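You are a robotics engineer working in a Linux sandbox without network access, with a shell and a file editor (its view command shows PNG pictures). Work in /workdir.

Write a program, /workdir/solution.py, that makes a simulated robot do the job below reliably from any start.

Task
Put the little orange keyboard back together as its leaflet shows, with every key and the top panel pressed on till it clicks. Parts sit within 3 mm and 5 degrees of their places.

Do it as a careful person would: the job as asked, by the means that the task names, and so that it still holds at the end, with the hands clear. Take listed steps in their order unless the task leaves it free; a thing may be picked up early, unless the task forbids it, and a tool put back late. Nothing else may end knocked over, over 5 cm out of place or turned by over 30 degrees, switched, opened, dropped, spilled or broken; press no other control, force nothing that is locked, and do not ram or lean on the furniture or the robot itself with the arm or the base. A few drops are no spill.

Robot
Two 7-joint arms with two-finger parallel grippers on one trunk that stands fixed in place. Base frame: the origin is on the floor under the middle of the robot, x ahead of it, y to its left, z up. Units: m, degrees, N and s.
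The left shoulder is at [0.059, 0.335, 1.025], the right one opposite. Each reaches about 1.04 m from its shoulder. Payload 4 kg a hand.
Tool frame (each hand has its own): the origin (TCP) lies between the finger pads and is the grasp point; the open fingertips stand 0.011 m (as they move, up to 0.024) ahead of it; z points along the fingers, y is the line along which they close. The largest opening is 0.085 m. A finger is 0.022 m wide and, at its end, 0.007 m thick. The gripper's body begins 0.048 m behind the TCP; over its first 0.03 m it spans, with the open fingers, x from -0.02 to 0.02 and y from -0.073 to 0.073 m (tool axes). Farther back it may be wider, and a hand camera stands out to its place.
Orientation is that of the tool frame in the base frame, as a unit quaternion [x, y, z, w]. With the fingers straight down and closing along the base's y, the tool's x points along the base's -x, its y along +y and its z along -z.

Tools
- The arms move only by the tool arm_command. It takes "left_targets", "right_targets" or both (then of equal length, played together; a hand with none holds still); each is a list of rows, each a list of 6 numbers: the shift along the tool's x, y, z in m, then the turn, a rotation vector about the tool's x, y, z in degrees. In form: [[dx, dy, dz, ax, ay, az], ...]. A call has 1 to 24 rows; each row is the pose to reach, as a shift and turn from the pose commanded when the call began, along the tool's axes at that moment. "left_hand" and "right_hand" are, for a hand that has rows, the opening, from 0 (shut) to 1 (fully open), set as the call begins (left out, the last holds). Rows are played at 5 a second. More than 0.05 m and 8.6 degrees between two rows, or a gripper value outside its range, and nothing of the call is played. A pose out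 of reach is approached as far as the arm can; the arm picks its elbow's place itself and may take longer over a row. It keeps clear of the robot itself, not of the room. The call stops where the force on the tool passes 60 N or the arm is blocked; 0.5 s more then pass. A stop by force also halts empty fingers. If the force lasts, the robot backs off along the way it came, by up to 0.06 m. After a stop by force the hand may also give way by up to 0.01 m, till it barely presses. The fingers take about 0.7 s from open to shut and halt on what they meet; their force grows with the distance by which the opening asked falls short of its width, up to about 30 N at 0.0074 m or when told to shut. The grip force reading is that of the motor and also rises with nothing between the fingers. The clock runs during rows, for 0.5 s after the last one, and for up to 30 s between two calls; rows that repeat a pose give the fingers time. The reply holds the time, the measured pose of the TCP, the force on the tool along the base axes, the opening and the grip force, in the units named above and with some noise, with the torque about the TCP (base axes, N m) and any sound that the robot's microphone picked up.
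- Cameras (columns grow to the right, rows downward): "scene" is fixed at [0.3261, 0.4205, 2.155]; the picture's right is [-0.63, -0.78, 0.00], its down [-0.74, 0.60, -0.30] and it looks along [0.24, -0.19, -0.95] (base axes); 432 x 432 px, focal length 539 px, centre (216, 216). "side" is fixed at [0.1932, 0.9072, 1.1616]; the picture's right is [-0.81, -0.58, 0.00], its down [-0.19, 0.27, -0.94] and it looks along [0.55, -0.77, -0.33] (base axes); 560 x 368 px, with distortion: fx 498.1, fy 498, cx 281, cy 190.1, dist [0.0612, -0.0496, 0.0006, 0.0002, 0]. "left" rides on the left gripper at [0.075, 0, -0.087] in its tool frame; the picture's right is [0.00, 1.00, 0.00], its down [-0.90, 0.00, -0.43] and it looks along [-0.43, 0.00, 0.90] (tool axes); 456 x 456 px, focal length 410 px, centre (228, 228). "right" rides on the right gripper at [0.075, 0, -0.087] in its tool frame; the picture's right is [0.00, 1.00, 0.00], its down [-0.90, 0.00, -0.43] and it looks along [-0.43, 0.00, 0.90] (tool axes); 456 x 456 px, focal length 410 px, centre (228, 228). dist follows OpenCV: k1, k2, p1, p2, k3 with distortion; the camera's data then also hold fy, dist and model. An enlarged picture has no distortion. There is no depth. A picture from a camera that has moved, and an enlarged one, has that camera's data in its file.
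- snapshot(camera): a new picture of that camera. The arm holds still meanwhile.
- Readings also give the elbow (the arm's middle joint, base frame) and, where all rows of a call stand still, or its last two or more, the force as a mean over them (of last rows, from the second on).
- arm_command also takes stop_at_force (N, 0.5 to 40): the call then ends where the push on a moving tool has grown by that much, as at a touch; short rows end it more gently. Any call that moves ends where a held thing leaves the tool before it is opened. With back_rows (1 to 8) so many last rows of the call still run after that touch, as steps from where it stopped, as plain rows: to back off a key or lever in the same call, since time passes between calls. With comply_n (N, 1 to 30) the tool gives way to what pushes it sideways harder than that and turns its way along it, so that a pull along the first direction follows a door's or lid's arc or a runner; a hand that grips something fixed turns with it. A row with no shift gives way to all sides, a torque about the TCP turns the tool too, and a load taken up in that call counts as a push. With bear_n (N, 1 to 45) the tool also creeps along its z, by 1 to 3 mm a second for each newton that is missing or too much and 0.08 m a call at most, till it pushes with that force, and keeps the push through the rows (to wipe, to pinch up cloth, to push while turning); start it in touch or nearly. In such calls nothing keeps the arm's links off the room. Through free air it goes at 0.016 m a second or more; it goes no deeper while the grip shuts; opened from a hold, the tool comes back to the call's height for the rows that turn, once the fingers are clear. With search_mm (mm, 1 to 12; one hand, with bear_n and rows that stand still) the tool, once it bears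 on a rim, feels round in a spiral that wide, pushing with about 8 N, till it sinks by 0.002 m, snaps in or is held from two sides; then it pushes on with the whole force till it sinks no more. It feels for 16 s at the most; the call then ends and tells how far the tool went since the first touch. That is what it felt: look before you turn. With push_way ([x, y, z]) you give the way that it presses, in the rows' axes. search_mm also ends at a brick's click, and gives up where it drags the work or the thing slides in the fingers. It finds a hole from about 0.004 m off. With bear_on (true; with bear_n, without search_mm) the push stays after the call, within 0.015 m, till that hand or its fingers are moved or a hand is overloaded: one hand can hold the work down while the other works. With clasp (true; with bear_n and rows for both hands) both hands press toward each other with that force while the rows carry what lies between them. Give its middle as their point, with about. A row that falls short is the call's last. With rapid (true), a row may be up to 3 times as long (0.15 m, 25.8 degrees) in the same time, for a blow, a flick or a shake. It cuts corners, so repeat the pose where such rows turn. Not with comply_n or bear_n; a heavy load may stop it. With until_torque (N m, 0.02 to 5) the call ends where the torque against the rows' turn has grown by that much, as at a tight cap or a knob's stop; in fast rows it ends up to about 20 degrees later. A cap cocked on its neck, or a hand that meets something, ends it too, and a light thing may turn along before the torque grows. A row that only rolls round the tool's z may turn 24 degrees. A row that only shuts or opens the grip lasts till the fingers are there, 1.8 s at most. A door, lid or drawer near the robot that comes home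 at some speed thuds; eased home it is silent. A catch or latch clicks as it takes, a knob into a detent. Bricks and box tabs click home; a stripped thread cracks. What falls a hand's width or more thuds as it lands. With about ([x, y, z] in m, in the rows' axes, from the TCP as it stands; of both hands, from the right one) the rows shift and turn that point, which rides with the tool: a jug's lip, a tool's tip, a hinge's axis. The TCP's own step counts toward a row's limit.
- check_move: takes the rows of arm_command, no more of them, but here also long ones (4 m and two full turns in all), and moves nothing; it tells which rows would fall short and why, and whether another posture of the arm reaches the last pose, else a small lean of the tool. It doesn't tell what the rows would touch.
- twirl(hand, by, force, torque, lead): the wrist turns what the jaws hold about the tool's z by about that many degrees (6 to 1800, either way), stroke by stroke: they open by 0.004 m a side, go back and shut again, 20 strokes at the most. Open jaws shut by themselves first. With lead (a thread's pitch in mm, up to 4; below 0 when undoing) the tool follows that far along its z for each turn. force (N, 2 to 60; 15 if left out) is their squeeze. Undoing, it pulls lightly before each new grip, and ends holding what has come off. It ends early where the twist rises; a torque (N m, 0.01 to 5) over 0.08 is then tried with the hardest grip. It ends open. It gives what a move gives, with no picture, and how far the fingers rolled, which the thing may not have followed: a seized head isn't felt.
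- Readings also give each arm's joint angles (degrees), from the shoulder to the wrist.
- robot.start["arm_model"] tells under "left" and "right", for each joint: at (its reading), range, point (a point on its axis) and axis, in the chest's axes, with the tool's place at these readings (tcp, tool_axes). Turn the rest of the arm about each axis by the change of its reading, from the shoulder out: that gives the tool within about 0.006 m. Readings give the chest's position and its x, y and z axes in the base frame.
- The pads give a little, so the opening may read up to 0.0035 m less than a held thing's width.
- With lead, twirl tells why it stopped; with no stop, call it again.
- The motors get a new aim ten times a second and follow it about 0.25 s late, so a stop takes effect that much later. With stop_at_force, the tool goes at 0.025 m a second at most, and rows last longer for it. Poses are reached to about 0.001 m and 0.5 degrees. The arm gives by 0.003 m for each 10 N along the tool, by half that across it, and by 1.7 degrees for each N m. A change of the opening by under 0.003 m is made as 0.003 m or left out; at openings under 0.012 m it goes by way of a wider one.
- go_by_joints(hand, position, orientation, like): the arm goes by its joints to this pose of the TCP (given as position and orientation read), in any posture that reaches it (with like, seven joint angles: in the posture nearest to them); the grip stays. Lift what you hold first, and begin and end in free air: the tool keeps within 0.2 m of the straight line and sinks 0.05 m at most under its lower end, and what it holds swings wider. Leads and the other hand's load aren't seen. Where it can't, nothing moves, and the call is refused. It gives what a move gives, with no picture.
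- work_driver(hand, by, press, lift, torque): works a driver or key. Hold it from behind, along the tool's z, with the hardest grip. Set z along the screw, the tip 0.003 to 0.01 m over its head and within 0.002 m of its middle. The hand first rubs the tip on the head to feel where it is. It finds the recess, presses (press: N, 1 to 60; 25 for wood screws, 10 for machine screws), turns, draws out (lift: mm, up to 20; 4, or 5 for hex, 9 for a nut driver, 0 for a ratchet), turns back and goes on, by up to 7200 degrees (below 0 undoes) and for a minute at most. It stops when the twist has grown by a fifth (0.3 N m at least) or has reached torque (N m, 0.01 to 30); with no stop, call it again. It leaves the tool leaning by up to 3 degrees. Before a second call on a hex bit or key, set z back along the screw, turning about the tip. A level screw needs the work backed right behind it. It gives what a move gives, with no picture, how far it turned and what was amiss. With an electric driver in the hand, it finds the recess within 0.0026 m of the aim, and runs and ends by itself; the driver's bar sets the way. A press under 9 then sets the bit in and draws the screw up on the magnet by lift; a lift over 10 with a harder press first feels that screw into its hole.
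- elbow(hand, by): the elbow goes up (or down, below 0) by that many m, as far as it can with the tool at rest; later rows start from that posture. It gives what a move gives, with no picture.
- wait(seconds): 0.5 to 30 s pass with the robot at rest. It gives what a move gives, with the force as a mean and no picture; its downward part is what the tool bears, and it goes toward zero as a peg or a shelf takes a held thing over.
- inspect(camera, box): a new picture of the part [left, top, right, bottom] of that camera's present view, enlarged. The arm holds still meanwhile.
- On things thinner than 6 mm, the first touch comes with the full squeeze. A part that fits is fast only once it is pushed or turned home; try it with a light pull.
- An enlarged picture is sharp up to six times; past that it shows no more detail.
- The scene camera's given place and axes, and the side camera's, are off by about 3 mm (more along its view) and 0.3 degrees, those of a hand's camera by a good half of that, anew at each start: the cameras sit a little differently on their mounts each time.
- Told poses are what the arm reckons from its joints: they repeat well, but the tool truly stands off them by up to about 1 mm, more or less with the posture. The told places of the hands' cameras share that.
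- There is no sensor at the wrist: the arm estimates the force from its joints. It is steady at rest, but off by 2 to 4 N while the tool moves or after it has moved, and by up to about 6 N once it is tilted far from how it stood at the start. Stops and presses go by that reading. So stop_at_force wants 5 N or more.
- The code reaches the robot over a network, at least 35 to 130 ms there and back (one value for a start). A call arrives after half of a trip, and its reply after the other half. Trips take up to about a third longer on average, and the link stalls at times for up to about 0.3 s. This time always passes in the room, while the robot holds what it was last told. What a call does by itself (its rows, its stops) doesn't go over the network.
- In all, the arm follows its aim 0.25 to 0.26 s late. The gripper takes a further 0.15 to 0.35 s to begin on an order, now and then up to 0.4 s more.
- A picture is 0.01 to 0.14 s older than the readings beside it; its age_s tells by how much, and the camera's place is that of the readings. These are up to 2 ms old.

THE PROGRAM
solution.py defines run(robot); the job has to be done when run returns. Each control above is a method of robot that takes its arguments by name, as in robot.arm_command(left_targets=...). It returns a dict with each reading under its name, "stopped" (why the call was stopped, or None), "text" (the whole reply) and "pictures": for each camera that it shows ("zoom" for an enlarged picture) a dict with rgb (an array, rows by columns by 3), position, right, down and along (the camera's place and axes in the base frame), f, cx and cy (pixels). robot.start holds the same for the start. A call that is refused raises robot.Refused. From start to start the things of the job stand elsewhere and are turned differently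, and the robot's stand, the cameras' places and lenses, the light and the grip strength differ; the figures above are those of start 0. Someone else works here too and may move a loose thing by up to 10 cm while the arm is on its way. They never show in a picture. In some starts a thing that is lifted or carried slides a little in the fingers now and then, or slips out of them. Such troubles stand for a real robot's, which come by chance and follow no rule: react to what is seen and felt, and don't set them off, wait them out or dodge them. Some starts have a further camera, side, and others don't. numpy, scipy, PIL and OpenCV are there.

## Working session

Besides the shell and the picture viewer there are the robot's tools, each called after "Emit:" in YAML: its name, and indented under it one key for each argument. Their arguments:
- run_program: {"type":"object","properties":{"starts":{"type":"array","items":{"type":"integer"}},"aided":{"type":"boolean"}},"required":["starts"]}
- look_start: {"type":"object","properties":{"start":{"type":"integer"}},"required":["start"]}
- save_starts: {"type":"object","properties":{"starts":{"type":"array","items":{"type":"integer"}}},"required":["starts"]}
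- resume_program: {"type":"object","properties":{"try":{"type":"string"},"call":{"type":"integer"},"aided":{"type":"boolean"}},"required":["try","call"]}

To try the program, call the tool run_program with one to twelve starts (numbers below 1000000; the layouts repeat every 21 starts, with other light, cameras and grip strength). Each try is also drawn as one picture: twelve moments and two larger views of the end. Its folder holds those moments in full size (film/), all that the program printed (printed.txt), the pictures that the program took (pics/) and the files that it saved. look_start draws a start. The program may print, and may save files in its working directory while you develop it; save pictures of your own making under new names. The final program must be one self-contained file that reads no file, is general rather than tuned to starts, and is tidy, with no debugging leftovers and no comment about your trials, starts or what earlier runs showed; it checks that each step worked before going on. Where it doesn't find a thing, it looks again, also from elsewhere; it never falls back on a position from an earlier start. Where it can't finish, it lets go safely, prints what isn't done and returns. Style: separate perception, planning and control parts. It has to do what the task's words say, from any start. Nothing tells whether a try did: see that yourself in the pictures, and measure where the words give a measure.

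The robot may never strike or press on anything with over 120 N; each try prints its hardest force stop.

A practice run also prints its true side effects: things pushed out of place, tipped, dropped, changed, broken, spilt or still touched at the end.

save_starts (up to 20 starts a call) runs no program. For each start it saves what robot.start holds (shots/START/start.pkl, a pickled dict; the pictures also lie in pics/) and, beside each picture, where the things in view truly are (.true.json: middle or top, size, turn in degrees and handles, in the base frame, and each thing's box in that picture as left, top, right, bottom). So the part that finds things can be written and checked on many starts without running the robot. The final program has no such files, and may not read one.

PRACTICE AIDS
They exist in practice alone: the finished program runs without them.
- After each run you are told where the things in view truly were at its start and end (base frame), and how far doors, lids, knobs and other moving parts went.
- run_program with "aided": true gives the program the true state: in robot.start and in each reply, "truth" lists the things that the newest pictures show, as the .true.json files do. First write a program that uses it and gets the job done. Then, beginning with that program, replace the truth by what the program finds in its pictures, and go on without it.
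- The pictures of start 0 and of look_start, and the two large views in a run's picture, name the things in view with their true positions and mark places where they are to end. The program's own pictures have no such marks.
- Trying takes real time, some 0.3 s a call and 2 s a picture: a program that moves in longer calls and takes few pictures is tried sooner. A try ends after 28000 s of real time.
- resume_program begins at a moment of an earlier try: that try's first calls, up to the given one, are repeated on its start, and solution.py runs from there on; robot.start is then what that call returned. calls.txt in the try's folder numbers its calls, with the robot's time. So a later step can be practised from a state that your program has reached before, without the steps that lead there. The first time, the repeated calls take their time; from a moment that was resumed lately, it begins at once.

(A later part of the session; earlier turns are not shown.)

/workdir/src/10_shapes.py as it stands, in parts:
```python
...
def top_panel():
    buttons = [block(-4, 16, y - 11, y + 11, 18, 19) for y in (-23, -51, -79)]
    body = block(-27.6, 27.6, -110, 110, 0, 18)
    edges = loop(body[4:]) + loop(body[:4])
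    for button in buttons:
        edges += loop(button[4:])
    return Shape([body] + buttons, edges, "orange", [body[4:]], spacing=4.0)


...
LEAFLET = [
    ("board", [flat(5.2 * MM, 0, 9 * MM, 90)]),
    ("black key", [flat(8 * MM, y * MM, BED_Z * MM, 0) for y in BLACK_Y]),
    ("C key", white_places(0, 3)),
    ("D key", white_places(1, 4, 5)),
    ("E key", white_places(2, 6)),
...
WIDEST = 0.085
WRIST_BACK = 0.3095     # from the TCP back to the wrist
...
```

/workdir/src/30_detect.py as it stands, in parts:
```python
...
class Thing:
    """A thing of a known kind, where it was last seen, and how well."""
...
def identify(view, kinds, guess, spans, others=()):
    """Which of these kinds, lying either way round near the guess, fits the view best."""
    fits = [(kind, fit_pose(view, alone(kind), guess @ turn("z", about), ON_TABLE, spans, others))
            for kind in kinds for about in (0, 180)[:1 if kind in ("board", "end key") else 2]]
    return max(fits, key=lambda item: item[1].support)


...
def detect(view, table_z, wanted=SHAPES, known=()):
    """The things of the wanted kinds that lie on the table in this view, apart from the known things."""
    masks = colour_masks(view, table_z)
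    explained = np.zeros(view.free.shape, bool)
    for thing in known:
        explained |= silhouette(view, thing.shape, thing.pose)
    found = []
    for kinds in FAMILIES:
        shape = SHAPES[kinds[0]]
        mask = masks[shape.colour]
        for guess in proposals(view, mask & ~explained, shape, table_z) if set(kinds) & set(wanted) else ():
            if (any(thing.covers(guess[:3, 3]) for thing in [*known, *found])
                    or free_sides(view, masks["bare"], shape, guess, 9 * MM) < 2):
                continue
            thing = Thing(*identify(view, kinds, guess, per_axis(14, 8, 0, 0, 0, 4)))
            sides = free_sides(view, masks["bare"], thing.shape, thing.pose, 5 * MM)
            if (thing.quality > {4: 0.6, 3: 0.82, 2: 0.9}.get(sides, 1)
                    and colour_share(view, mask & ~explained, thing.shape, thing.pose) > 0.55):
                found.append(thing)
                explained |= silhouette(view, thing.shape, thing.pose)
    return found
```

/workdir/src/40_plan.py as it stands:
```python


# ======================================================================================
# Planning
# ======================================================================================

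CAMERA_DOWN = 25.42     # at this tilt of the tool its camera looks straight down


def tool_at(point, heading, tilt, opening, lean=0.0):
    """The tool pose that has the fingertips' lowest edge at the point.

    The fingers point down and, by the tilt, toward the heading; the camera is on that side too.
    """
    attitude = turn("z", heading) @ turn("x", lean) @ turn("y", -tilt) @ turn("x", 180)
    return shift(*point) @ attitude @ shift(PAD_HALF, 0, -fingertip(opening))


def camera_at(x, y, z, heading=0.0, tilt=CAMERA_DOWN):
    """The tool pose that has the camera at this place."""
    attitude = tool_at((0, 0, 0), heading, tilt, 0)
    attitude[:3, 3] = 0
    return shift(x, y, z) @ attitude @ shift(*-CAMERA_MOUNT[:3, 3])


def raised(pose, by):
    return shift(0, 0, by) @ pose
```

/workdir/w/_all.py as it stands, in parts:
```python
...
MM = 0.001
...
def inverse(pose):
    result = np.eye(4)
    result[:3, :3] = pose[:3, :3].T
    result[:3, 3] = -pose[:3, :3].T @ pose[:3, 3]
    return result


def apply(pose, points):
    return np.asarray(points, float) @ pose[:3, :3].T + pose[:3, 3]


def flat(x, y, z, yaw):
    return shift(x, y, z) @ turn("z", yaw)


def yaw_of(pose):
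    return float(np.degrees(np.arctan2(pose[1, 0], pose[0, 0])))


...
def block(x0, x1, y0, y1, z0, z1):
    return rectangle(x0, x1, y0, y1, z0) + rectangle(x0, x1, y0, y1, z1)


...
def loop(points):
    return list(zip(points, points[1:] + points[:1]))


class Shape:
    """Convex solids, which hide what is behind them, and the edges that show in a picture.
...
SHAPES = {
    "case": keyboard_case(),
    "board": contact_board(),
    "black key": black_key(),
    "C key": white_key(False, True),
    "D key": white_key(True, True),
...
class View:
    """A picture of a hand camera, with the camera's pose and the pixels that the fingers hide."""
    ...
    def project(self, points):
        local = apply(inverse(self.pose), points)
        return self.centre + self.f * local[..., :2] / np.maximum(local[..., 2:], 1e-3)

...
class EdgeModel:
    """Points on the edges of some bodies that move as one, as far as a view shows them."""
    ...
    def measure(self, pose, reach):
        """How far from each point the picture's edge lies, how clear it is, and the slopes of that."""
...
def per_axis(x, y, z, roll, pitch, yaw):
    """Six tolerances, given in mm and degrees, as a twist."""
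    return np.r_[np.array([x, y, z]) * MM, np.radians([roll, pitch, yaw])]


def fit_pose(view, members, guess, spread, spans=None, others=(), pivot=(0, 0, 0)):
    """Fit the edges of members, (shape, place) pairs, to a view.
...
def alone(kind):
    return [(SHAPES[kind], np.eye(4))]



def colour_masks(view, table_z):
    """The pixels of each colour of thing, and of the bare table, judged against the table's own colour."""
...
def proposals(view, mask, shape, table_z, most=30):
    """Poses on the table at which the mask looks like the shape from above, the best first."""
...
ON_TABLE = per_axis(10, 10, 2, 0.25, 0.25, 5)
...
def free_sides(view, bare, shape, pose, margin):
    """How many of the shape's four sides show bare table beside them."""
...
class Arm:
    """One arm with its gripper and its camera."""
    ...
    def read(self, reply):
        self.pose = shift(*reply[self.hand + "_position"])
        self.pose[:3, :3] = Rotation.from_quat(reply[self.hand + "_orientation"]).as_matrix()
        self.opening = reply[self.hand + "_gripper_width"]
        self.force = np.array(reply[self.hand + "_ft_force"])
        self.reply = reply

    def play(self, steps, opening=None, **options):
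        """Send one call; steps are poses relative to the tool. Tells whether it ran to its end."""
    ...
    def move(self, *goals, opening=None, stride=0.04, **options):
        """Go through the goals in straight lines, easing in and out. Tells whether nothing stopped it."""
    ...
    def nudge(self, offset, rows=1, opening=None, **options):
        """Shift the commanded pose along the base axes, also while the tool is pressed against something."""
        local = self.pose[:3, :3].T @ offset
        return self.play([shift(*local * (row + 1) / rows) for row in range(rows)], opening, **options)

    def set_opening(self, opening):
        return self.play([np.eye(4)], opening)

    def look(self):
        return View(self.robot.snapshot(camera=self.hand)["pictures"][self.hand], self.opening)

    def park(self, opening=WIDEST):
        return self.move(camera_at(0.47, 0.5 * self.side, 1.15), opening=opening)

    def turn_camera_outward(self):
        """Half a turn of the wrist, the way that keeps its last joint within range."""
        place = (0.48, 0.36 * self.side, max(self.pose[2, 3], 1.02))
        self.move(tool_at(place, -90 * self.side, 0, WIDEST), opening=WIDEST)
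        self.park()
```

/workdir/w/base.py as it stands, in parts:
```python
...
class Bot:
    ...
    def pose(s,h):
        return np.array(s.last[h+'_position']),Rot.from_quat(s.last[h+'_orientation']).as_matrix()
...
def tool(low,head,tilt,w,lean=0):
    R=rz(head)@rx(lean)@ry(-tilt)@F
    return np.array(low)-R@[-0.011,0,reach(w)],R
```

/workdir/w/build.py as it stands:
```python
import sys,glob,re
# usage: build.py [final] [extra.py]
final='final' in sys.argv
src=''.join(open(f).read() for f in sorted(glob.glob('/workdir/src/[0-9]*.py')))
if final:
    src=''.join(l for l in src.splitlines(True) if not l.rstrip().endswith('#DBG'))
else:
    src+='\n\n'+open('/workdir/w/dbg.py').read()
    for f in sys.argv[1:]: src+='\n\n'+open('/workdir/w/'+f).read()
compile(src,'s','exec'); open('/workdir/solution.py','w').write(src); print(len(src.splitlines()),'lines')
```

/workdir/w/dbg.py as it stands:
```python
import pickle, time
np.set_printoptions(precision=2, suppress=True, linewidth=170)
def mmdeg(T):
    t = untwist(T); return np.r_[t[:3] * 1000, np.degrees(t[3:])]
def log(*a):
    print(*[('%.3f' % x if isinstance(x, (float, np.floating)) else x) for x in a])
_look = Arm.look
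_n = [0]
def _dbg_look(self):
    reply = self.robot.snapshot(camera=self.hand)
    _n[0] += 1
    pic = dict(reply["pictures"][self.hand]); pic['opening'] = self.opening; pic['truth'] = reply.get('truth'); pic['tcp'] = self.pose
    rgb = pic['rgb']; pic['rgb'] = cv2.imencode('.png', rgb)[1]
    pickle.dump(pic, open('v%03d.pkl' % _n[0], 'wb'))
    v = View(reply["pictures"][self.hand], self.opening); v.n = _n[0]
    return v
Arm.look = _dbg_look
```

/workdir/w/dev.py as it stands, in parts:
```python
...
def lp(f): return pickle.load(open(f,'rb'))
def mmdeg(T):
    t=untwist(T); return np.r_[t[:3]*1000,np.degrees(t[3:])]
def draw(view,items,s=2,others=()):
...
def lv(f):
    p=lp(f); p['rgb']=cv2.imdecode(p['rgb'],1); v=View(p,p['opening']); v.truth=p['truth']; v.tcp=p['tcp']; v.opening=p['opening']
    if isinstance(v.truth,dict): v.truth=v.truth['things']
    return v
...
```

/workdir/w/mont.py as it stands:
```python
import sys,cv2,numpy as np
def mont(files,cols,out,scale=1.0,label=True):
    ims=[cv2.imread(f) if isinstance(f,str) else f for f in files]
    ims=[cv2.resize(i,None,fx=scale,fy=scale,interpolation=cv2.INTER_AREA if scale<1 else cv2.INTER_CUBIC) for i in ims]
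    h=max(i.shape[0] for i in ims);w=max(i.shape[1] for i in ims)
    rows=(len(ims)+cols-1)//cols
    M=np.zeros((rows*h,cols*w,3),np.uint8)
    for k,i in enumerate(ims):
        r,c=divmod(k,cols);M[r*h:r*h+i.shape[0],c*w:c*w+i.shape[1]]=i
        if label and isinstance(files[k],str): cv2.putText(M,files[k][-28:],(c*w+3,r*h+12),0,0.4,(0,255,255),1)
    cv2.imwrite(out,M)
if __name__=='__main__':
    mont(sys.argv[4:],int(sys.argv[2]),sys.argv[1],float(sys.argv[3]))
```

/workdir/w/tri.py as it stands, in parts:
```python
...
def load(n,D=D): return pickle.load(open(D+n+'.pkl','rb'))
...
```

View /workdir/w/a.png

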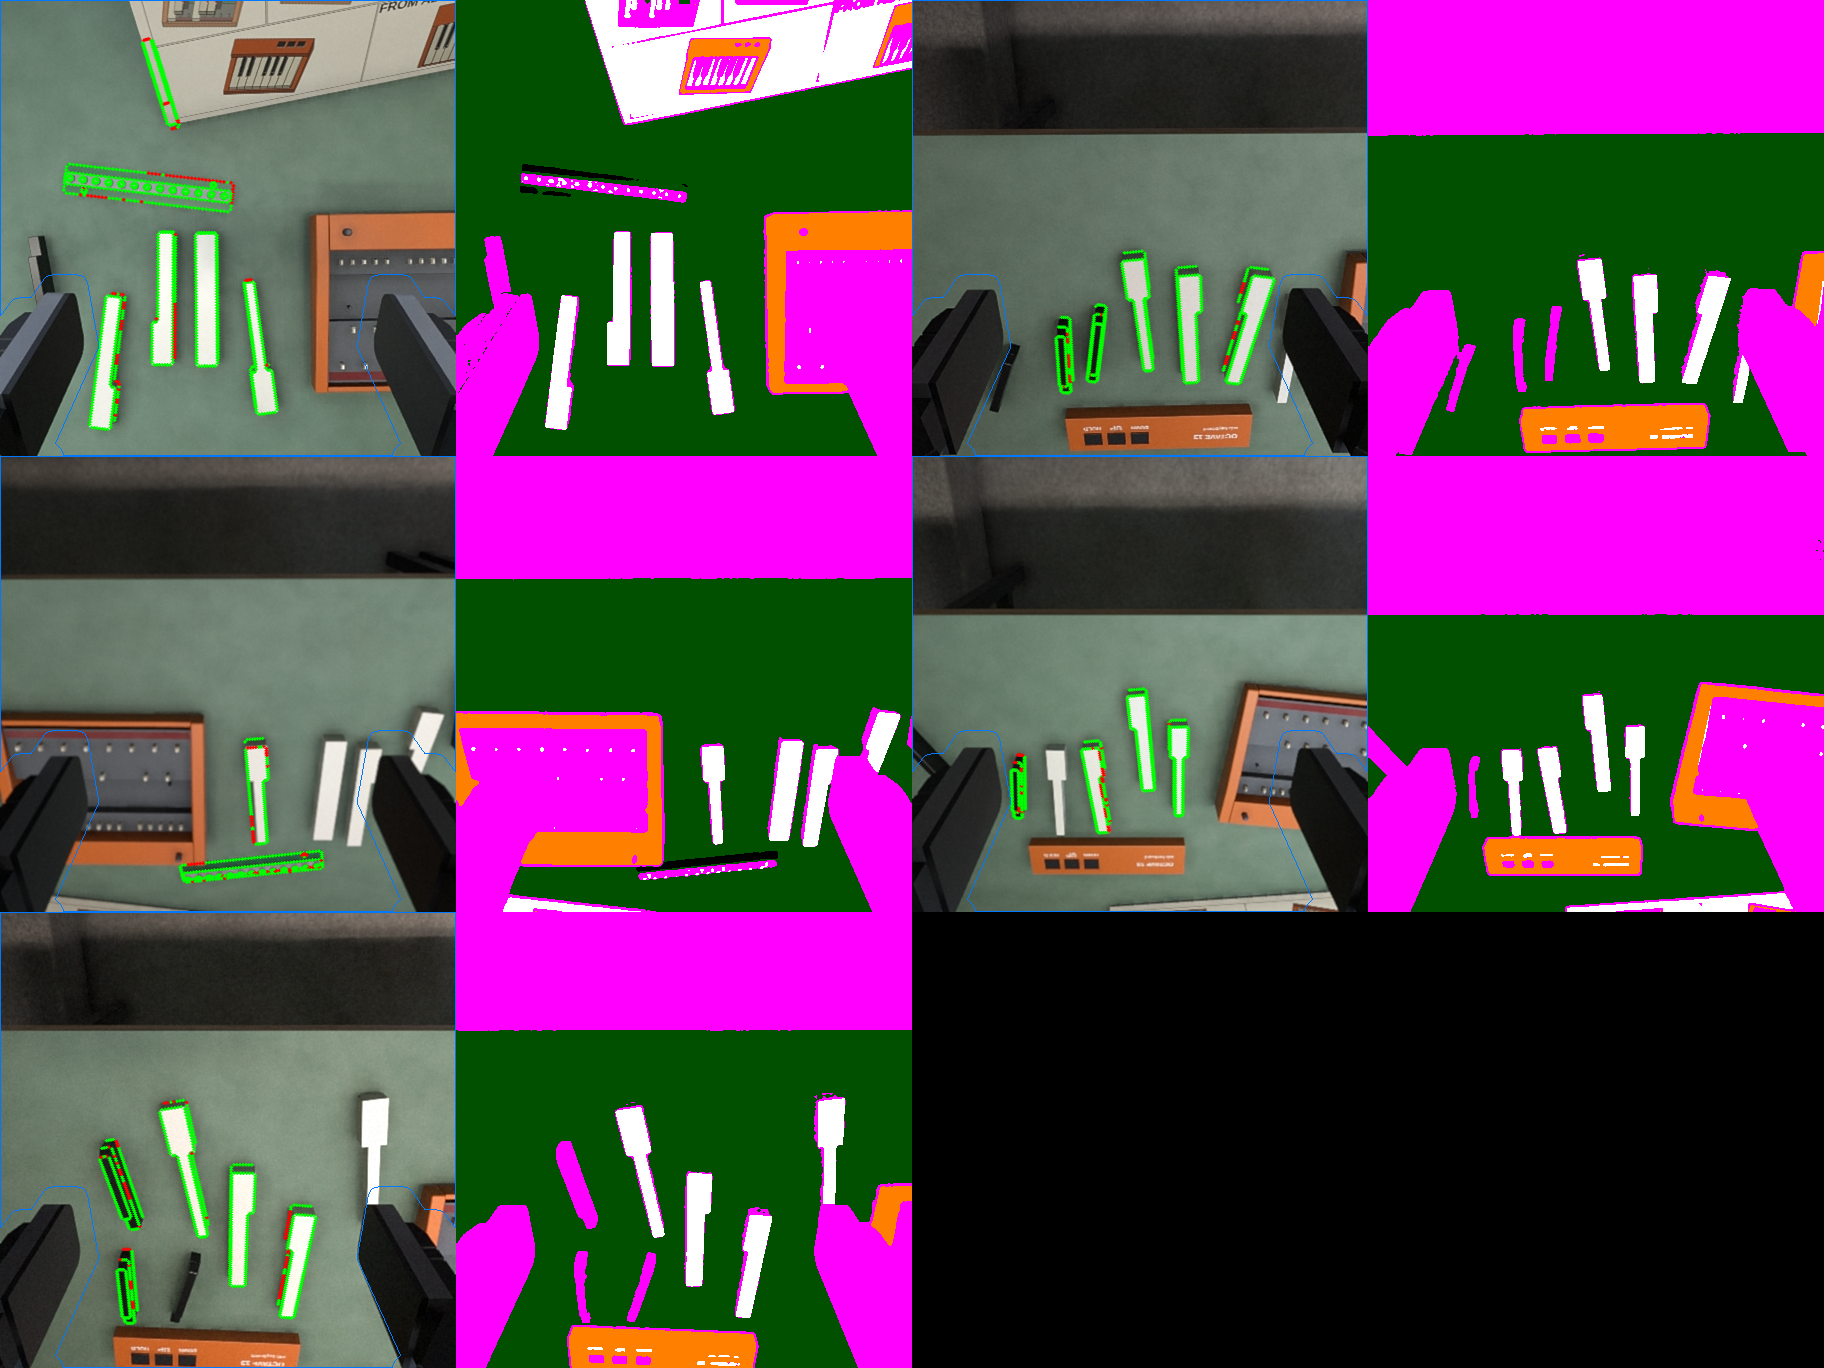

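```bash
cd /workdir/w; rm -f a.png; python3 - <<'EOF'
from dev import *
ims=[]
for s in (2,6,10,0):
    d=lp(f'/workdir/shots/{s}/start.pkl'); v=View(d['pictures']['right'],0.085)
    x=[t for t in json.load(open(f'/workdir/shots/{s}/pics/000_right.true.json'))['things'] if t['name']=='top panel'][0]
    P=flat(*x['centre'][:2],0.74,x['yaw']+90); sh=SHAPES['panel']
    f=fit_pose(v,alone('panel'),P,ON_TABLE,per_axis(4,4,0,0,0,1)); M=colour_masks(v,0.74)
    print(s,x['size'],mmdeg(inverse(P)@f.pose),f.support,free_sides(v,M['bare'],sh,f.pose,0.005),[mmdeg(inverse(P)@g)[[0,1,5]] for g in proposals(v,M['orange'],sh,0.74,2)])
    c=v.project(P[:3,3]).astype(int); ims.append(draw(v,[(alone('panel'),f.pose)],3)[max(0,c[1]*3-130):c[1]*3+130,max(0,c[0]*3-400):c[0]*3+400])
mont(ims,2,'a.png')
EOF
```

```text
2 [0.22, 0.056, 0.019] [ 2.37  1.45 -1.75  0.   -0.19  0.94] 0.87644786 4 [array([-20.85,   0.25,   1.  ]), array([-20.65,  12.25,   1.  ])]
6 [0.22, 0.056, 0.019] [ 1.52  1.99  1.4  -0.01 -0.07 -0.17] 0.7953668 4 [array([-17.78,   0.63,   2.  ]), array([-17.78,  12.63,   2.  ])]
10 [0.22, 0.056, 0.019] [-0.77  0.82 -3.02 -0.04 -0.21  0.62] 0.8996139 4 [array([-24.97,  -1.17,   2.  ]), array([-24.97, -15.17,   2.  ])]
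0 [0.22, 0.056, 0.019] [-0.02 -4.08 -0.5   0.03 -0.12 -0.52] 1.0 4 [array([-20.78,  -4.03,  -1.  ]), array([-19.41, -16.12,   3.  ])]
```

View /workdir/w/a.png

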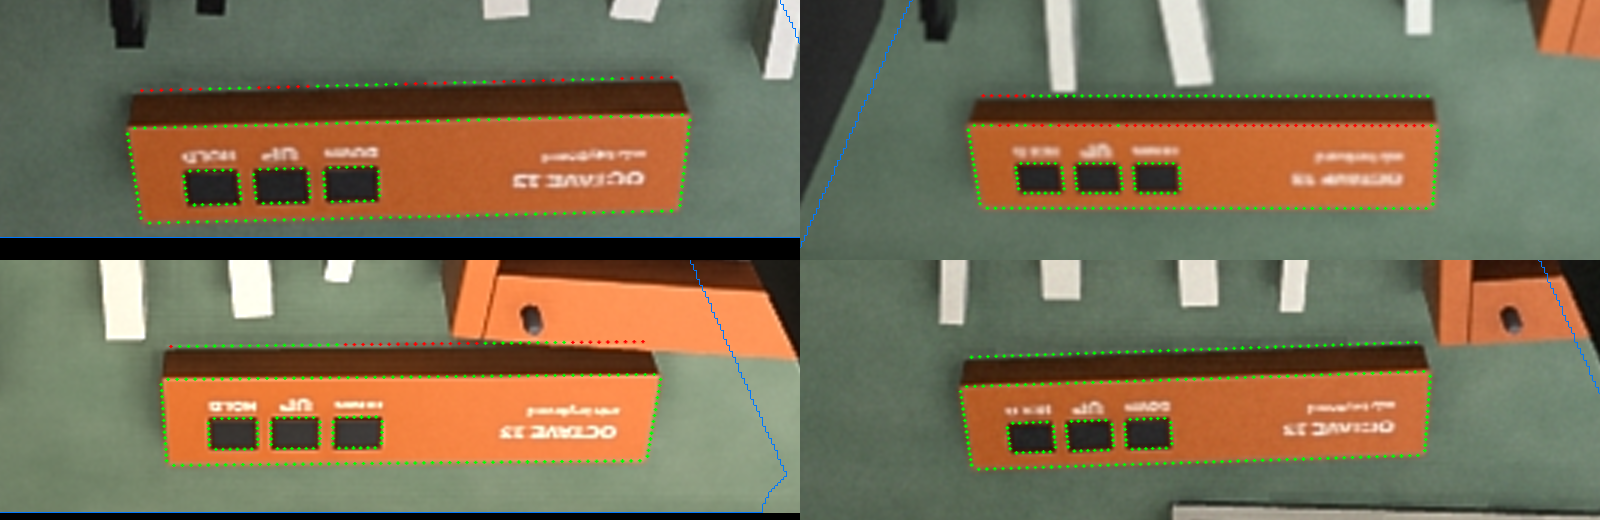

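```bash
cd /workdir/w; python3 - <<'EOF'
from dev import *
obs=[(lv(f'../runs/011_start1/v{n:03d}.pkl'),flat(0.885,-0.205,0.739,20)) for n in (11,12,9,10)]
for s in (2,6,10,0,3,9,12,13,14,15,16,18,19):
    d=lp(f'/workdir/shots/{s}/start.pkl'); v=View(d['pictures']['right'],0.085)
    x=[t for t in json.load(open(f'/workdir/shots/{s}/pics/000_right.true.json'))['things'] if t['name']=='top panel'][0]
    obs.append((v,fit_pose(v,alone('panel'),flat(*x['centre'][:2],0.74,x['yaw']+90),ON_TABLE,per_axis(4,4,0,0,0,1)).pose))
def mk(q):
    H,W,B,x0,x1,hw,y0,dy=q
    body=block(-W,W,-110,110,0,H); bt=[block(x0,x1,y0+k*dy-hw,y0+k*dy+hw,H,B) for k in(1,0,-1)]
    e=loop(body[4:])+loop(body[:4])
    for b in bt: e+=loop(b[4:])
    return Shape([body]+bt,e,'orange',[body[4:]])
q=np.array([16.5,27.6,19,-4,16,11,-51,28.]);n=len(q)
for it in range(5):
    sh=mk(q); D=[(mk(q+np.eye(n)[i]*0.01).points-sh.points)/0.01 for i in range(n)]
    A=np.eye(n)*0.5;b=np.zeros(n);R=[]
    for j,(v,P) in enumerate(obs):
        P=fit_pose(v,[(sh,np.eye(4))],P,ON_TABLE).pose; obs[j]=(v,P)
        m=EdgeModel(v,[(sh,np.eye(4))],P); o,c,S=m.measure(P,2.5)
        idx=[np.argmin(np.linalg.norm(sh.points-p,axis=1)) for p in m.points]
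        J=np.stack([(S[:,:3]*d[idx]).sum(1) for d in D],1); w=c/(1+(o/0.8)**2)
        N=S.T@(S*w[:,None])+np.diag(1/ON_TABLE**2); K=S.T@(J*w[:,None]); Ni=np.linalg.inv(N)
        A+=J.T@(J*w[:,None])-K.T@Ni@K; b+=J.T@(w*o)-K.T@Ni@(S.T@(w*o)); R.append(np.sqrt(np.average(o**2,weights=c)))
    q=q+np.linalg.solve(A,b); print(q,np.mean(R),np.mean([P[2,3] for v,P in obs])*1000)
EOF
```

```text
[ 15.37  27.81  17.08  -3.98  15.9   10.75 -51.21  28.03] 0.4579669227090238 739.6282812498381
[ 15.16  27.82  16.73  -3.93  15.93  10.68 -51.24  28.02] 0.27336300623408716 740.877296794743
[ 15.14  27.79  16.68  -3.9   15.93  10.65 -51.25  28.01] 0.2515159092695526 741.3066456736368
[ 15.14  27.76  16.66  -3.88  15.92  10.64 -51.25  28.  ] 0.2425315089369692 741.3999678578563
[ 15.14  27.74  16.65  -3.86  15.92  10.63 -51.26  27.99] 0.2367276431288812 741.4159603019541
```

```bash
cd /workdir; python3 - <<'EOF'
s=open('src/10_shapes.py').read()
s=s.replace('''    buttons = [block(-4, 16, y - 11, y + 11, 18, 19) for y in (-23, -51, -79)]
    body = block(-27.6, 27.6, -110, 110, 0, 18)''','''    buttons = [block(-3.9, 15.9, y - 10.7, y + 10.7, 16.5, 18) for y in (-23.2, -51.2, -79.2)]
    body = block(-27.8, 27.8, -110, 110, 1.3, 16.5)''')
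open('src/10_shapes.py','w').write(s)
s=open('src/30_detect.py').read()
s=s.replace("thing = Thing(*identify(view, kinds, guess, per_axis(14, 8, 0, 0, 0, 4)))","thing = Thing(*identify(view, kinds, guess, per_axis(24 if shape.colour == \"orange\" else 14, 8, 0, 0, 0, 4)))")
open('src/30_detect.py','w').write(s)
EOF
cat >> src/40_plan.py <<'EOF'


SHOULDERS = {"left": np.array([0.059, 0.335, 1.025]), "right": np.array([0.059, -0.335, 1.025])}
STRETCH = 0.715         # the farthest that a wrist is asked to go from its shoulder
CARRY = 0.06            # parts are carried this high above the table


def stretch(hand, tool):
    return np.linalg.norm(apply(tool, (0, 0, -WRIST_BACK)) - SHOULDERS[hand])


class Grip:
    """A way to take a part: the tool's pose in the part's axes, and the opening before and after."""

    def __init__(self, tool, width, opening):
        self.tool, self.width, self.opening = tool, width, opening


def key_grips(kind):
    """Keys are held near their top, so that the fingers stay above the keys next to them."""
    width = 2 * SHAPES[kind].high[1]
    x, z = {"black key": (-28, 14), "end key": (-30, 10.5)}.get(kind, (-46, 10.5))
    for tilt in (40, 45, 50, 55):
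        yield Grip(tool_at((x * MM, 0, z * MM), 0, tilt, width), width, width + 11 * MM)
EOF
cat > w/e2.py <<'EOF'
IN_HAND = per_axis(3, 2, 3, 0.5, 3, 0.7)
def snd(a):
    return {k:v for k,v in a.reply.items() if k not in ('text','truth','pictures') and not k.startswith(('left_','right_','chest'))}
def grounded(pose,z): return flat(pose[0,3],pose[1,3],z,yaw_of(pose))
def run(robot):
    L,R=Arm(robot,'left'),Arm(robot,'right'); Z=0.74
    for a in (L,R): a.turn_camera_outward()
    things=[]
    for a,ys in ((R,(-0.32,-0.12)),(L,(0.48,0.28,0.08))):
        for y in ys:
            a.move(camera_at(0.72,y,Z+0.45)); things+=detect(a.look(),Z,known=things)
        a.park()
    for t in things: log(t.kind,t.pose[:3,3]*1000,yaw_of(t.pose),t.quality)
    case=[t for t in things if t.kind=='case'][0].pose; seated=[(SHAPES['case'],np.eye(4))]
    a=L
    for kind,place in (('black key',LEAFLET[1][1][0]),('black key',LEAFLET[1][1][1]),('D key',LEAFLET[3][1][0]),('E key',LEAFLET[4][1][0])):
        t=max([t for t in things if t.kind==kind],key=lambda t:t.pose[1,3]); things.remove(t); sh=SHAPES[kind]
        g=next(key_grips(kind))
        a.move(raised(grounded(t.pose,Z)@g.tool,0.08),opening=g.opening)
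        v=a.look(); k,f=identify(v,[kind],t.pose,per_axis(8,8,0,0,0,3)); log('hover',v.n,mmdeg(inverse(t.pose)@f.pose),f.support)
        G=grounded(f.pose,Z)@g.tool
        a.move(raised(G,0.025)); a.move(G,stop_at_force=8); log(' err',mmdeg(inverse(G)@a.pose),a.force)
        a.set_opening(0); log(' width',a.opening*1000,a.reply['left_grasp_force'])
        v=a.look(); f=fit_pose(v,alone(kind),v.tool@inverse(g.tool),per_axis(3,3,3,0.3,0.3,1),per_axis(4,4,0,0,0,1)); inhand=inverse(v.tool)@f.pose
        log('gripped',v.n,mmdeg(g.tool@inhand),f.support,f.count,mmdeg(inverse(grounded(f.pose,Z))@f.pose))
        a.move(raised(a.pose,CARRY))
        goal=grounded(case,Z)@place
        a.move(raised(goal@g.tool,CARRY-0.02))
        for h in (0.030,0.013 if kind=='black key' else 0.019,0.005):
            v=a.look()
            f=fit_pose(v,alone(kind),v.tool@inhand,IN_HAND,per_axis(2,1,0,0,0,0),pivot=g.tool[:3,3]*[1,1,0])
            c=fit_pose(v,seated,case,per_axis(3,3,2,0.4,0.4,1),per_axis(4,4,0,0,0,1),[(sh,f.pose)],pivot=(0,place[1,3],0.03))
            log('over',v.n,'inhand',mmdeg(inverse(v.tool@inhand)@f.pose),f.support,'case',mmdeg(inverse(case)@c.pose),c.support,c.count,'rel',mmdeg(inverse(c.pose@place)@f.pose))
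            case=c.pose
            T=raised(c.pose@place,h)@inverse(f.pose)@a.pose
            ok=a.move(T,stop_at_force=6); log('  moved',ok,mmdeg(inverse(T)@a.pose),a.force)
        def check(name):
            v=a.look()
            c=fit_pose(v,seated,case,per_axis(3,3,2,0.4,0.4,1),per_axis(4,4,0,0,0,1),[(sh,case@place)],pivot=(0,place[1,3],0.03))
            f=fit_pose(v,alone(kind),c.pose@place,per_axis(2,2,4,2,3,2),per_axis(2,1,4,0,0,0),[(s,c.pose@p) for s,p in seated])
            log(name,v.n,'case',mmdeg(inverse(case)@c.pose),c.support,'rel',mmdeg(inverse(c.pose@place)@f.pose),f.support)
        check('low')
        a.set_opening(g.width+0.004); log(snd(a))
        a.move(raised(a.pose,0.03)); a.move(raised(a.pose,0.04),opening=WIDEST); check('released')
        for x in ((-8,) if kind=='black key' else (-46,59)):
            P=grounded(case,Z)@place@tool_at((x*MM,0,sh.high[2]),0,30,0)
            a.move(raised(P,0.03),opening=0); a.move(raised(P,0.012)); a.move(raised(P,-0.002),stop_at_force=5)
            log(' touch',(a.pose[:3,3]-P[:3,3])*1000,a.force,snd(a))
            for F in (8,14,20,28,36,45):
                a.play([np.eye(4)]*4,bear_n=F,push_way=list(map(float,a.pose[:3,:3].T@[0,0,-1])))
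                log('  F',F,(a.pose[:3,3]-P[:3,3])*1000,a.force,snd(a))
                if 'click' in a.reply['text']: print(a.reply['text']); break
            a.nudge([0,0,0.03],2)
        a.move(raised(a.pose,0.04),opening=WIDEST); check('pressed')
        seated.append((sh,place))
EOF
python3 w/build.py e2.py
```

```text
785 lines
```

Emit:
run_program:
  starts: [1]

```text
start 1: the program ran to its end; ended at 210 s after 162 calls; force stops 0; side effects: none; picture: runs/012_start1/film.png
truly, at the start (base frame, m): keyboard case middle [0.714, 0.081, 0.764], turned -89.0 degrees; contact board middle [0.834, 0.367, 0.745], turned -96.0 degrees; black key middle [0.735, 0.477, 0.753], turned -79.0 degrees; black key middle [0.616, 0.523, 0.753], turned -55.0 degrees; black key middle [0.647, -0.265, 0.753], turned -101.0 degrees; black key middle [0.692, -0.333, 0.753], turned -89.0 degrees; black key middle [0.588, -0.386, 0.753], turned -60.0 degrees; white key middle [0.728, -0.119, 0.748], turned -85.0 degrees; white key middle [0.665, 0.248, 0.748], turned -82.0 degrees; white key middle [0.716, 0.349, 0.748], turned -90.0 degrees; white key middle [0.648, 0.406, 0.748], turned -97.0 degrees; white key middle [0.727, -0.068, 0.748], turned -87.0 degrees; white key middle [0.707, -0.217, 0.748], turned -94.0 degrees; white key middle [0.669, -0.166, 0.748], turned -89.0 degrees; white key middle [0.715, 0.303, 0.748], turned -89.0 degrees; top panel middle [0.882, -0.204, 0.749], turned -70.0 degrees
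truly, at the end (base frame, m): keyboard case middle [0.73, 0.077, 0.764], turned -92.0 degrees; contact board middle [0.834, 0.367, 0.745], turned -96.0 degrees; black key middle [0.735, 0.477, 0.753], turned -79.0 degrees; black key middle [0.616, 0.523, 0.753], turned -55.0 degrees; black key middle [0.647, -0.265, 0.753], turned -101.0 degrees; black key middle [0.692, -0.333, 0.753], turned -89.0 degrees; black key middle [0.588, -0.386, 0.753], turned -60.0 degrees; white key middle [0.728, -0.119, 0.748], turned -85.0 degrees; white key middle [0.717, 0.136, 0.768], turned -92.0 degrees; white key middle [0.627, 0.099, 0.766], turned -73.0 degrees; white key middle [0.648, 0.406, 0.748], turned -97.0 degrees; white key middle [0.727, -0.068, 0.748], turned -87.0 degrees; white key middle [0.707, -0.217, 0.748], turned -94.0 degrees; white key middle [0.669, -0.166, 0.748], turned -89.0 degrees; white key middle [0.715, 0.303, 0.748], turned -89.0 degrees; top panel middle [0.882, -0.204, 0.749], turned -70.0 degrees
now lies on the row's line, as far along as the tool got", 'time': 186.3, "left joints allow a turn about the tool's z of": [260.0, -210.0], 'stopped in row 1 (left hand)': "the force on the tool changed by as much as was asked; the commanded pose now lies on the row's line, as far along as the tool got"}
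  F 8 [ 2.16 -1.23  8.87] [ 1.6 -0.7  8.5] {'stopped': None, 'time': 187.7, "left joints allow a turn about the tool's z of": [260.0, -210.0]}
  F 14 [ 3.36 -2.63  7.67] [ 1.8 -1.9 13.5] {'stopped': None, 'time': 189.1, "left joints allow a turn about the tool's z of": [270.0, -210.0]}
  F 20 [ 3.26 -6.93  6.07] [-0.6 -5.6 16.5] {'stopped': None, 'time': 190.4, "left joints allow a turn about the tool's z of": [270.0, -210.0]}
  F 28 [ 3.26 -7.53  5.37] [-6.4 -3.9 28.5] {'stopped': None, 'time': 191.8, "left joints allow a turn about the tool's z of": [270.0, -210.0]}
  F 36 [ 3.16 -7.43  5.17] [-9.2 -3.  37.1] {'stopped': None, 'time': 193.2, "left joints allow a turn about the tool's z of": [270.0, -210.0]}
  F 45 [ 3.26 -7.43  4.97] [-13.1  -1.4  46.1] {'stopped': None, 'time': 194.6, "left joints allow a turn about the tool's z of": [270.0, -210.0]}
 touch [-1.23  1.23 -2.33] [-0.4 -1.8  1.3] {'stopped': None, 'time': 199.1, "left joints allow a turn about the tool's z of": [240.0, -190.0]}
  F 8 [-0.93  0.83 -7.13] [-2.8  0.5  5.6] {'stopped': None, 'time': 200.5, "left joints allow a turn about the tool's z of": [240.0, -190.0]}
  F 14 [ 0.57  0.43 -7.33] [-4.8  0.9 14.1] {'stopped': None, 'time': 202.0, "left joints allow a turn about the tool's z of": [240.0, -190.0]}
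  F 20 [ 1.57  0.23 -7.53] [-4.7  0.1 19.5] {'stopped': None, 'time': 203.4, "left joints allow a turn about the tool's z of": [240.0, -200.0]}
  F 28 [ 2.97 -0.37 -7.63] [-7.3  0.4 27.2] {'stopped': None, 'time': 204.8, "left joints allow a turn about the tool's z of": [250.0, -200.0]}
  F 36 [ 4.17 -0.77 -7.83] [-10.3   1.3  35.7] {'stopped': None, 'time': 206.2, "left joints allow a turn about the tool's z of": [250.0, -200.0]}
  F 45 [ 9.87 -5.17 -7.33] [-2.1  0.3  4.5] {'stopped': 'stopped in row 4 (left hand): the arm was blocked; the commanded pose is now the measured one', 'time': 208.0, "left joints allow a turn about the tool's z of": [250.0, -200.0], 'stops so far': 1, 'stopped in row 4 (left hand)': 'the arm was blocked; the commanded pose is now the measured one'}
pressed 37 case [-5.23 -0.38 -0.49 -0.04  0.04 -2.17] 0.342 rel [ 0.12 -0.11 -0.05  0.04  0.12 -0.27] 0.192
```

```bash
cd /workdir; sed -e "s/, \"left joints allow[^]]*\]//" -e "s/'stopped': None, //" runs/012_start1/printed.txt | cut -c1-230 | head -120
```

```text
panel [ 883.82 -205.21  738.39] 20.135 1.000
C key [ 730.38 -121.73  740.04] 5.027 0.921
D key [ 709.77 -219.8   739.99] -3.302 0.979
black key [ 591.24 -389.16  739.92] 29.999 0.973
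black key [ 649.22 -266.94  739.12] -10.340 0.909
black key [ 694.57 -334.86  739.15] 1.829 0.946
E key [ 671.84 -168.5   740.51] 0.960 0.898
D key [729.58 -70.06 739.67] 3.390 0.938
C key [646.93 405.53 741.47] -7.291 0.707
E key [714.45 348.37 742.12] -0.482 0.988
board [833.   365.57 740.33] 83.324 0.978
black key [614.63 524.14 740.15] 35.420 0.956
black key [734.58 476.96 739.57] 10.570 0.973
D key [662.71 247.59 741.63] 7.736 0.975
end key [713.26 302.15 742.24] 0.369 1.000
case [712.77  80.94 740.88] 0.721 0.961
hover 6 [ -1.02  -0.93   0.83  -0.     0.12 179.62] 0.863
 err [ 50.54   1.09 -16.19 -42.87  -0.66  50.63] [1.5 2.2 3.3]
 width 0.000 30.800
gripped 7 [-0. -0. -0. -0. -0. -0.] 0.000 70 [ 0.    0.   44.29 -0.6   0.44  0.  ]
over 8 inhand [ 0.18  1.47  1.33 -0.04 -1.33  0.14] 0.126 case [-0.96 -0.77  0.82 -0.03  0.03 -0.09] 0.989 284 rel [-0.89  2.41 39.73  0.34 -1.48  0.12]
  moved True [ 0.36 -0.22  0.25  0.1   0.28 -0.2 ] [0.5 0.1 1.7]
over 9 inhand [-1.62 -1.47 -1.5   0.08  0.51 -0.14] 0.117 case [-0.16 -0.24 -0.18  0.   -0.02 -0.  ] 0.986 282 rel [-1.4  -2.8  27.33  0.03  1.56 -0.16]
  moved True [ 0.13  0.49 -0.84 -0.6  -0.11  0.19] [ 1.9 -1.9  2.4]
over 10 inhand [ 0.73  0.36  0.27 -0.02  0.03  0.04] 0.075 case [-0.15  0.23 -0.3  -0.01 -0.01 -0.02] 0.973 263 rel [ 1.82  1.02 15.49 -0.29 -0.33 -0.18]
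  moved True [-0.56 -0.07  0.08 -0.12 -0.14  0.04] [-0.3 -1.9  2.5]
low 11 case [ 0.26 -0.29  0.13  0.02 -0.01  0.05] 0.944 rel [ 1.47  0.97  3.22 -0.58  0.11  0.32] 0.148
{'time': 64.6}
released 12 case [ 0.32 -0.15  0.31  0.05  0.15  0.18] 0.973 rel [ 1.43  0.54  2.37 -0.04 -0.3   0.34] 0.073
 touch [-0.51  0.28 -2.73] [ 1.  -2.2  1.2] {'time': 71.5}
  F 8 [ -1.01   0.28 -10.43] [ 0.5 -2.3  3.1] {'time': 72.8}
  F 14 [ -0.51  -0.02 -23.93] [-0.5 -0.6  2.2] {'time': 74.3}
  F 20 [  1.19   0.68 -38.53] [-1.1  1.  11.4] {'time': 75.6}
  F 28 [  0.99   0.68 -38.63] [-7.1  3.4 27.4] {'time': 77.0}
  F 36 [  4.99  -1.42 -38.73] [-6.2  0.6 35.9] {'time': 78.4}
  F 45 [  4.99  -1.42 -38.83] [-10.7   2.1  45.6] {'time': 79.7}
pressed 13 case [-0.31  0.68  0.43 -0.06  0.03  0.1 ] 0.926 rel [ 1.84  0.87  1.4  -0.21  1.23  0.23] 0.072
hover 14 [ -0.39  -0.65   0.09  -0.02  -0.12 179.86] 0.911
 err [ 59.71   1.29 -13.85 -53.17  -0.04  63.23] [0.  0.9 2.4]
 width 0.000 30.800
gripped 15 [ 0.  0.  0.  0. -0. -0.] 0.000 74 [ 0.    0.   48.81 -0.11  0.05  0.  ]
over 16 inhand [-1.55 -0.92 -0.6   0.05 -0.02 -0.07] 0.099 case [-0.68  0.82  0.25  0.03 -0.05  0.11] 0.770 418 rel [-0.04 -1.93 39.09  0.03 -0.3  -0.02]
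  moved True [ 0.37  0.63  0.42 -0.03 -0.17  0.14] [-0.6 -2.8  1.4]
over 17 inhand [ 0.87  1.76  0.74 -0.07 -0.2   0.14] 0.120 case [-0.06 -0.09  0.19  0.01 -0.02  0.03] 0.753 397 rel [ 2.81  2.2  31.18 -0.01 -0.02  0.2 ]
  moved True [-0.69 -0.04  0.12  0.12  0.02 -0.16] [-0.3 -2.3  3.4]
over 18 inhand [-0.58 -1.47 -0.52  0.05  0.4  -0.15] 0.192 case [ 0.06 -0.   -0.17  0.1  -0.03  0.02] 0.726 412 rel [-1.76 -3.13 11.2   0.01  0.61 -0.12]
  moved True [ 1.1  -0.39 -0.46 -0.1  -0.04 -0.17] [-1.2 -1.   4.1]
low 19 case [ 0.02 -0.13 -0.14 -0.05 -0.06 -0.  ] 0.724 rel [ 1.51  1.01  2.45 -0.36  2.31  0.44] 0.119
{'time': 104.3}
released 20 case [-0.23  0.08  0.03 -0.1   0.15  0.04] 0.771 rel [ 1.5   0.18  2.27  0.02 -0.08 -0.05] 0.057
 touch [ 0.37 -0.04 -3.23] [-0.5 -2.7  0.8] {'time': 110.4}
  F 8 [  0.27  -0.44 -11.43] [-1.  -0.5  2.7] {'time': 111.8}
  F 14 [ -0.03  -0.14 -25.73] [ 0.6 -0.5  1.2] {'time': 113.2}
  F 20 [  0.87  -0.04 -38.63] [-4.   0.7 13.5] {'time': 114.6}
  F 28 [  2.07  -0.74 -38.63] [-8.6  1.1 27.7] {'time': 116.0}
  F 36 [  7.37  -3.34 -38.83] [-5.6  1.3 34.4] {'time': 117.4}
  F 45 [  7.27  -3.34 -38.93] [-9.5  3.8 45.4] {'time': 118.7}
pressed 21 case [ 3.03 -1.62  0.24 -0.13  0.08 -0.15] 0.620 rel [ 1.84  0.95  1.14 -0.28  1.79  0.48] 0.074
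hover 22 [ 0.49 -0.74  1.2  -0.    0.05  0.14] 1.000
 err [0.4  0.12 0.21 0.2  0.13 0.26] [ 0.9 -0.5  1.2]
 width 22.200 37.700
gripped 23 [ 0.05  0.1   2.18 -0.   -0.04  0.4 ] 1.000 79 [ 0.    0.    2.41 -0.15  0.21  0.  ]
over 24 inhand [ 0.06  0.02 -0.16 -0.   -0.15  0.01] 0.987 case [ 2.32 -1.3   0.29 -0.02  0.12 -0.2 ] 0.585 567 rel [-3.99  1.7  38.37  0.27 -0.2   0.68]
  moved True [ 0.75  0.17  0.09  0.42  0.2  -0.07] [-0.5 -0.8  3.4]
over 25 inhand [ 0.09  0.02 -0.18 -0.01 -0.13  0.  ] 0.987 case [ 0.1  -0.41 -0.17  0.19 -0.25  0.15] 0.672 573 rel [ 1.04  0.78 30.55  0.06  0.03  0.04]
  moved True [ 0.07 -0.29 -0.04  0.07 -0.03  0.  ] [-1.5 -1.8  1.9]
over 26 inhand [ 0.05  0.03 -0.14 -0.01 -0.13  0.  ] 0.911 case [ 0.03 -0.04 -0.16 -0.16 -0.02 -0.  ] 0.691 509 rel [-0.24  0.07 19.42  0.21  0.06  0.05]
  moved True [ 0.1  -0.56 -0.15 -0.57 -0.21  0.18] [-1.2 -1.   1.8]
low 27 case [-0.11 -0.2   0.14 -0.    0.05 -0.02] 0.588 rel [-0.11  0.12  4.96 -0.13 -0.02 -0.19] 0.797
{'time': 135.2}
released 28 case [ 0.08  0.34 -0.17  0.02  0.   -0.04] 0.697 rel [-0.4  -0.15  4.2  -0.01  0.48  0.1 ] 0.963
 touch [ 0.5  -0.25  0.07] [-0.1 -0.7  4.3] {'stopped': "stopped in row 1 (left hand): the force on the tool changed by as much as was asked; the commanded pose now lies on the row's line, as far along as the tool got", 'time': 14
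  F 8 [ 0.9  -0.25 -0.03] [ 0.1 -0.8  7.8] {'time': 143.0}
  F 14 [ 0.9  -0.25 -0.13] [-2.3  0.3 13.9] {'time': 144.5}
  F 20 [ 0.9  -0.25 -0.13] [-5.   1.2 20.1] {'time': 145.8}
  F 28 [ 0.8   0.05 -0.53] [-8.1  2.5 27.5] {'time': 147.2, 'heard': 'snap'}
  F 36 [ 2.1  -0.35 -0.53] [-11.5   4.1  37.6] {'time': 148.6}
  F 45 [ 3.6  -1.35 -0.83] [-12.4   4.   46.4] {'time': 149.9}
 touch [ 0.21  0.14 -0.43] [-1.7 -1.   5.3] {'time': 154.4}
  F 8 [ 0.11  0.14 -0.43] [-2.1 -0.7  8.2] {'time': 155.8}
  F 14 [ 0.01  0.14 -0.43] [-5.2  0.2 14.5] {'time': 157.2}
  F 20 [ 0.61 -0.16 -0.53] [-8.1  0.4 20.5] {'time': 158.5}
  F 28 [ 1.71 -0.66 -0.73] [-11.    1.6  28. ] {'time': 159.9}
  F 36 [ 4.31 -1.86 -0.63] [-11.2   2.2  34.5] {'time': 161.3}
  F 45 [ 4.21 -1.86 -0.73] [-16.3   3.7  45.3] {'time': 162.7}
pressed 29 case [-2.5  -1.96 -0.36 -0.49  0.01 -0.22] 0.271 rel [ 0.   -0.12  5.77  0.   -2.08 -0.16] 0.840
hover 30 [-0.13  0.11  0.94 -0.    0.06 -0.02] 1.000
 err [ 1.88 -0.36 -1.43  0.23  0.13  0.2 ] [-1.5 -3.   1.2]
 width 16.400 38.400
gripped 31 [ 0.    0.27  1.06 -0.    0.   -2.32] 0.400 75 [ 0.    0.    4.65  0.33 -0.04  0.  ]
over 32 inhand [-0.    0.06  0.86 -0.01 -0.51 -0.36] 0.405 case [ 1.55 -2.09 -0.83 -0.64 -0.39 -0.58] 0.443 646 rel [-2.4   1.75 42.58  0.44 -0.09 -1.96]
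  moved True [ 0.76  0.75 -0.57 -0.21 -0.    0.21] [-0.1 -2.   1.2]
over 33 inhand [ 0.04  0.04  0.77 -0.01 -0.29 -0.38] 0.398 case [ 5.29 -0.11  0.94  0.34  0.32  0.11] 0.714 639 rel [-4.65 -0.45 29.11 -0.3  -0.14 -0.37]
  moved True [-1.01 -0.88  0.48  0.01 -0.02 -0.22] [-1.9 -2.2  3.3]
over 34 inhand [-0.    0.04  0.88 -0.01 -0.23 -0.41] 0.402 case [ 0.23 -0.04 -0.06  0.18  0.09  0.05] 0.687 577 rel [-0.5   0.76 18.23 -0.37 -0.05  0.08]
  moved False [ 5.8   0.14 -5.31  0.08 -0.06  0.18] [-1.3 -0.9  2.7]
low 35 case [-0.51  0.07  0.03 -0.03 -0.01 -0.01] 0.667 rel [-1.76  0.09  8.76 -0.09  3.6  -0.02] 0.509
{'time': 180.8}
released 36 case [-0.46  0.43 -0.1   0.    0.06 -0.04] 0.726 rel [ 0.09  0.71  3.28 -0.18 -1.41  0.09] 0.232
 touch [ 0.76 -0.13  9.47] [-0.6 -1.4  2.7] {'stopped': "stopped in row 1 (left hand): the force on the tool changed by as much as was asked; the commanded pose now lies on the row's line, as far along as the tool got", 'time': 18
  F 8 [ 2.16 -1.23  8.87] [ 1.6 -0.7  8.5] {'time': 187.7}
  F 14 [ 3.36 -2.63  7.67] [ 1.8 -1.9 13.5] {'time': 189.1}
  F 20 [ 3.26 -6.93  6.07] [-0.6 -5.6 16.5] {'time': 190.4}
  F 28 [ 3.26 -7.53  5.37] [-6.4 -3.9 28.5] {'time': 191.8}
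  F 36 [ 3.16 -7.43  5.17] [-9.2 -3.  37.1] {'time': 193.2}
  F 45 [ 3.26 -7.43  4.97] [-13.1  -1.4  46.1] {'time': 194.6}
 touch [-1.23  1.23 -2.33] [-0.4 -1.8  1.3] {'time': 199.1}
  F 8 [-0.93  0.83 -7.13] [-2.8  0.5  5.6] {'time': 200.5}
  F 14 [ 0.57  0.43 -7.33] [-4.8  0.9 14.1] {'time': 202.0}
  F 20 [ 1.57  0.23 -7.53] [-4.7  0.1 19.5] {'time': 203.4}
  F 28 [ 2.97 -0.37 -7.63] [-7.3  0.4 27.2] {'time': 204.8}
  F 36 [ 4.17 -0.77 -7.83] [-10.3   1.3  35.7] {'time': 206.2}
  F 45 [ 9.87 -5.17 -7.33] [-2.1  0.3  4.5] {'stopped': 'stopped in row 4 (left hand): the arm was blocked; the commanded pose is now the measured one', 'time': 208.0, 'stops so far': 1, 'stopped in row 4 (left hand)': 'the arm wa
pressed 37 case [-5.23 -0.38 -0.49 -0.04  0.04 -2.17] 0.342 rel [ 0.12 -0.11 -0.05  0.04  0.12 -0.27] 0.192
```

```bash
cd /workdir/w; rm -f a.png; python3 - <<'EOF'
from dev import *
V=[lv(f'../runs/012_start1/v{n:03d}.pkl') for n in (6,14,22,23,24,26,27,28,29,30,31,32)]
mont([draw(v,[],1) for v in V],4,'a.png')
EOF
sed -n 125,150p ../runs/012_start1/calls.txt | cut -c1-150
```

```text
125 170.7 s arm_command
126 171.9 s arm_command
127 172.0 s snapshot
128 173.4 s arm_command
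129 175.5 s arm_command
130 175.6 s snapshot
131 176.8 s arm_command
132 176.9 s snapshot
133 177.9 s arm_command
134 178.0 s snapshot
135 179.4 s arm_command
136 179.5 s snapshot
137 180.8 s arm_command
138 181.5 s arm_command
139 182.8 s arm_command
140 182.9 s snapshot
141 184.3 s arm_command
142 185.1 s arm_command
143 186.3 s arm_command
144 187.7 s arm_command
145 189.1 s arm_command
146 190.4 s arm_command
147 191.8 s arm_command
148 193.2 s arm_command
149 194.6 s arm_command
150 195.5 s arm_command
```

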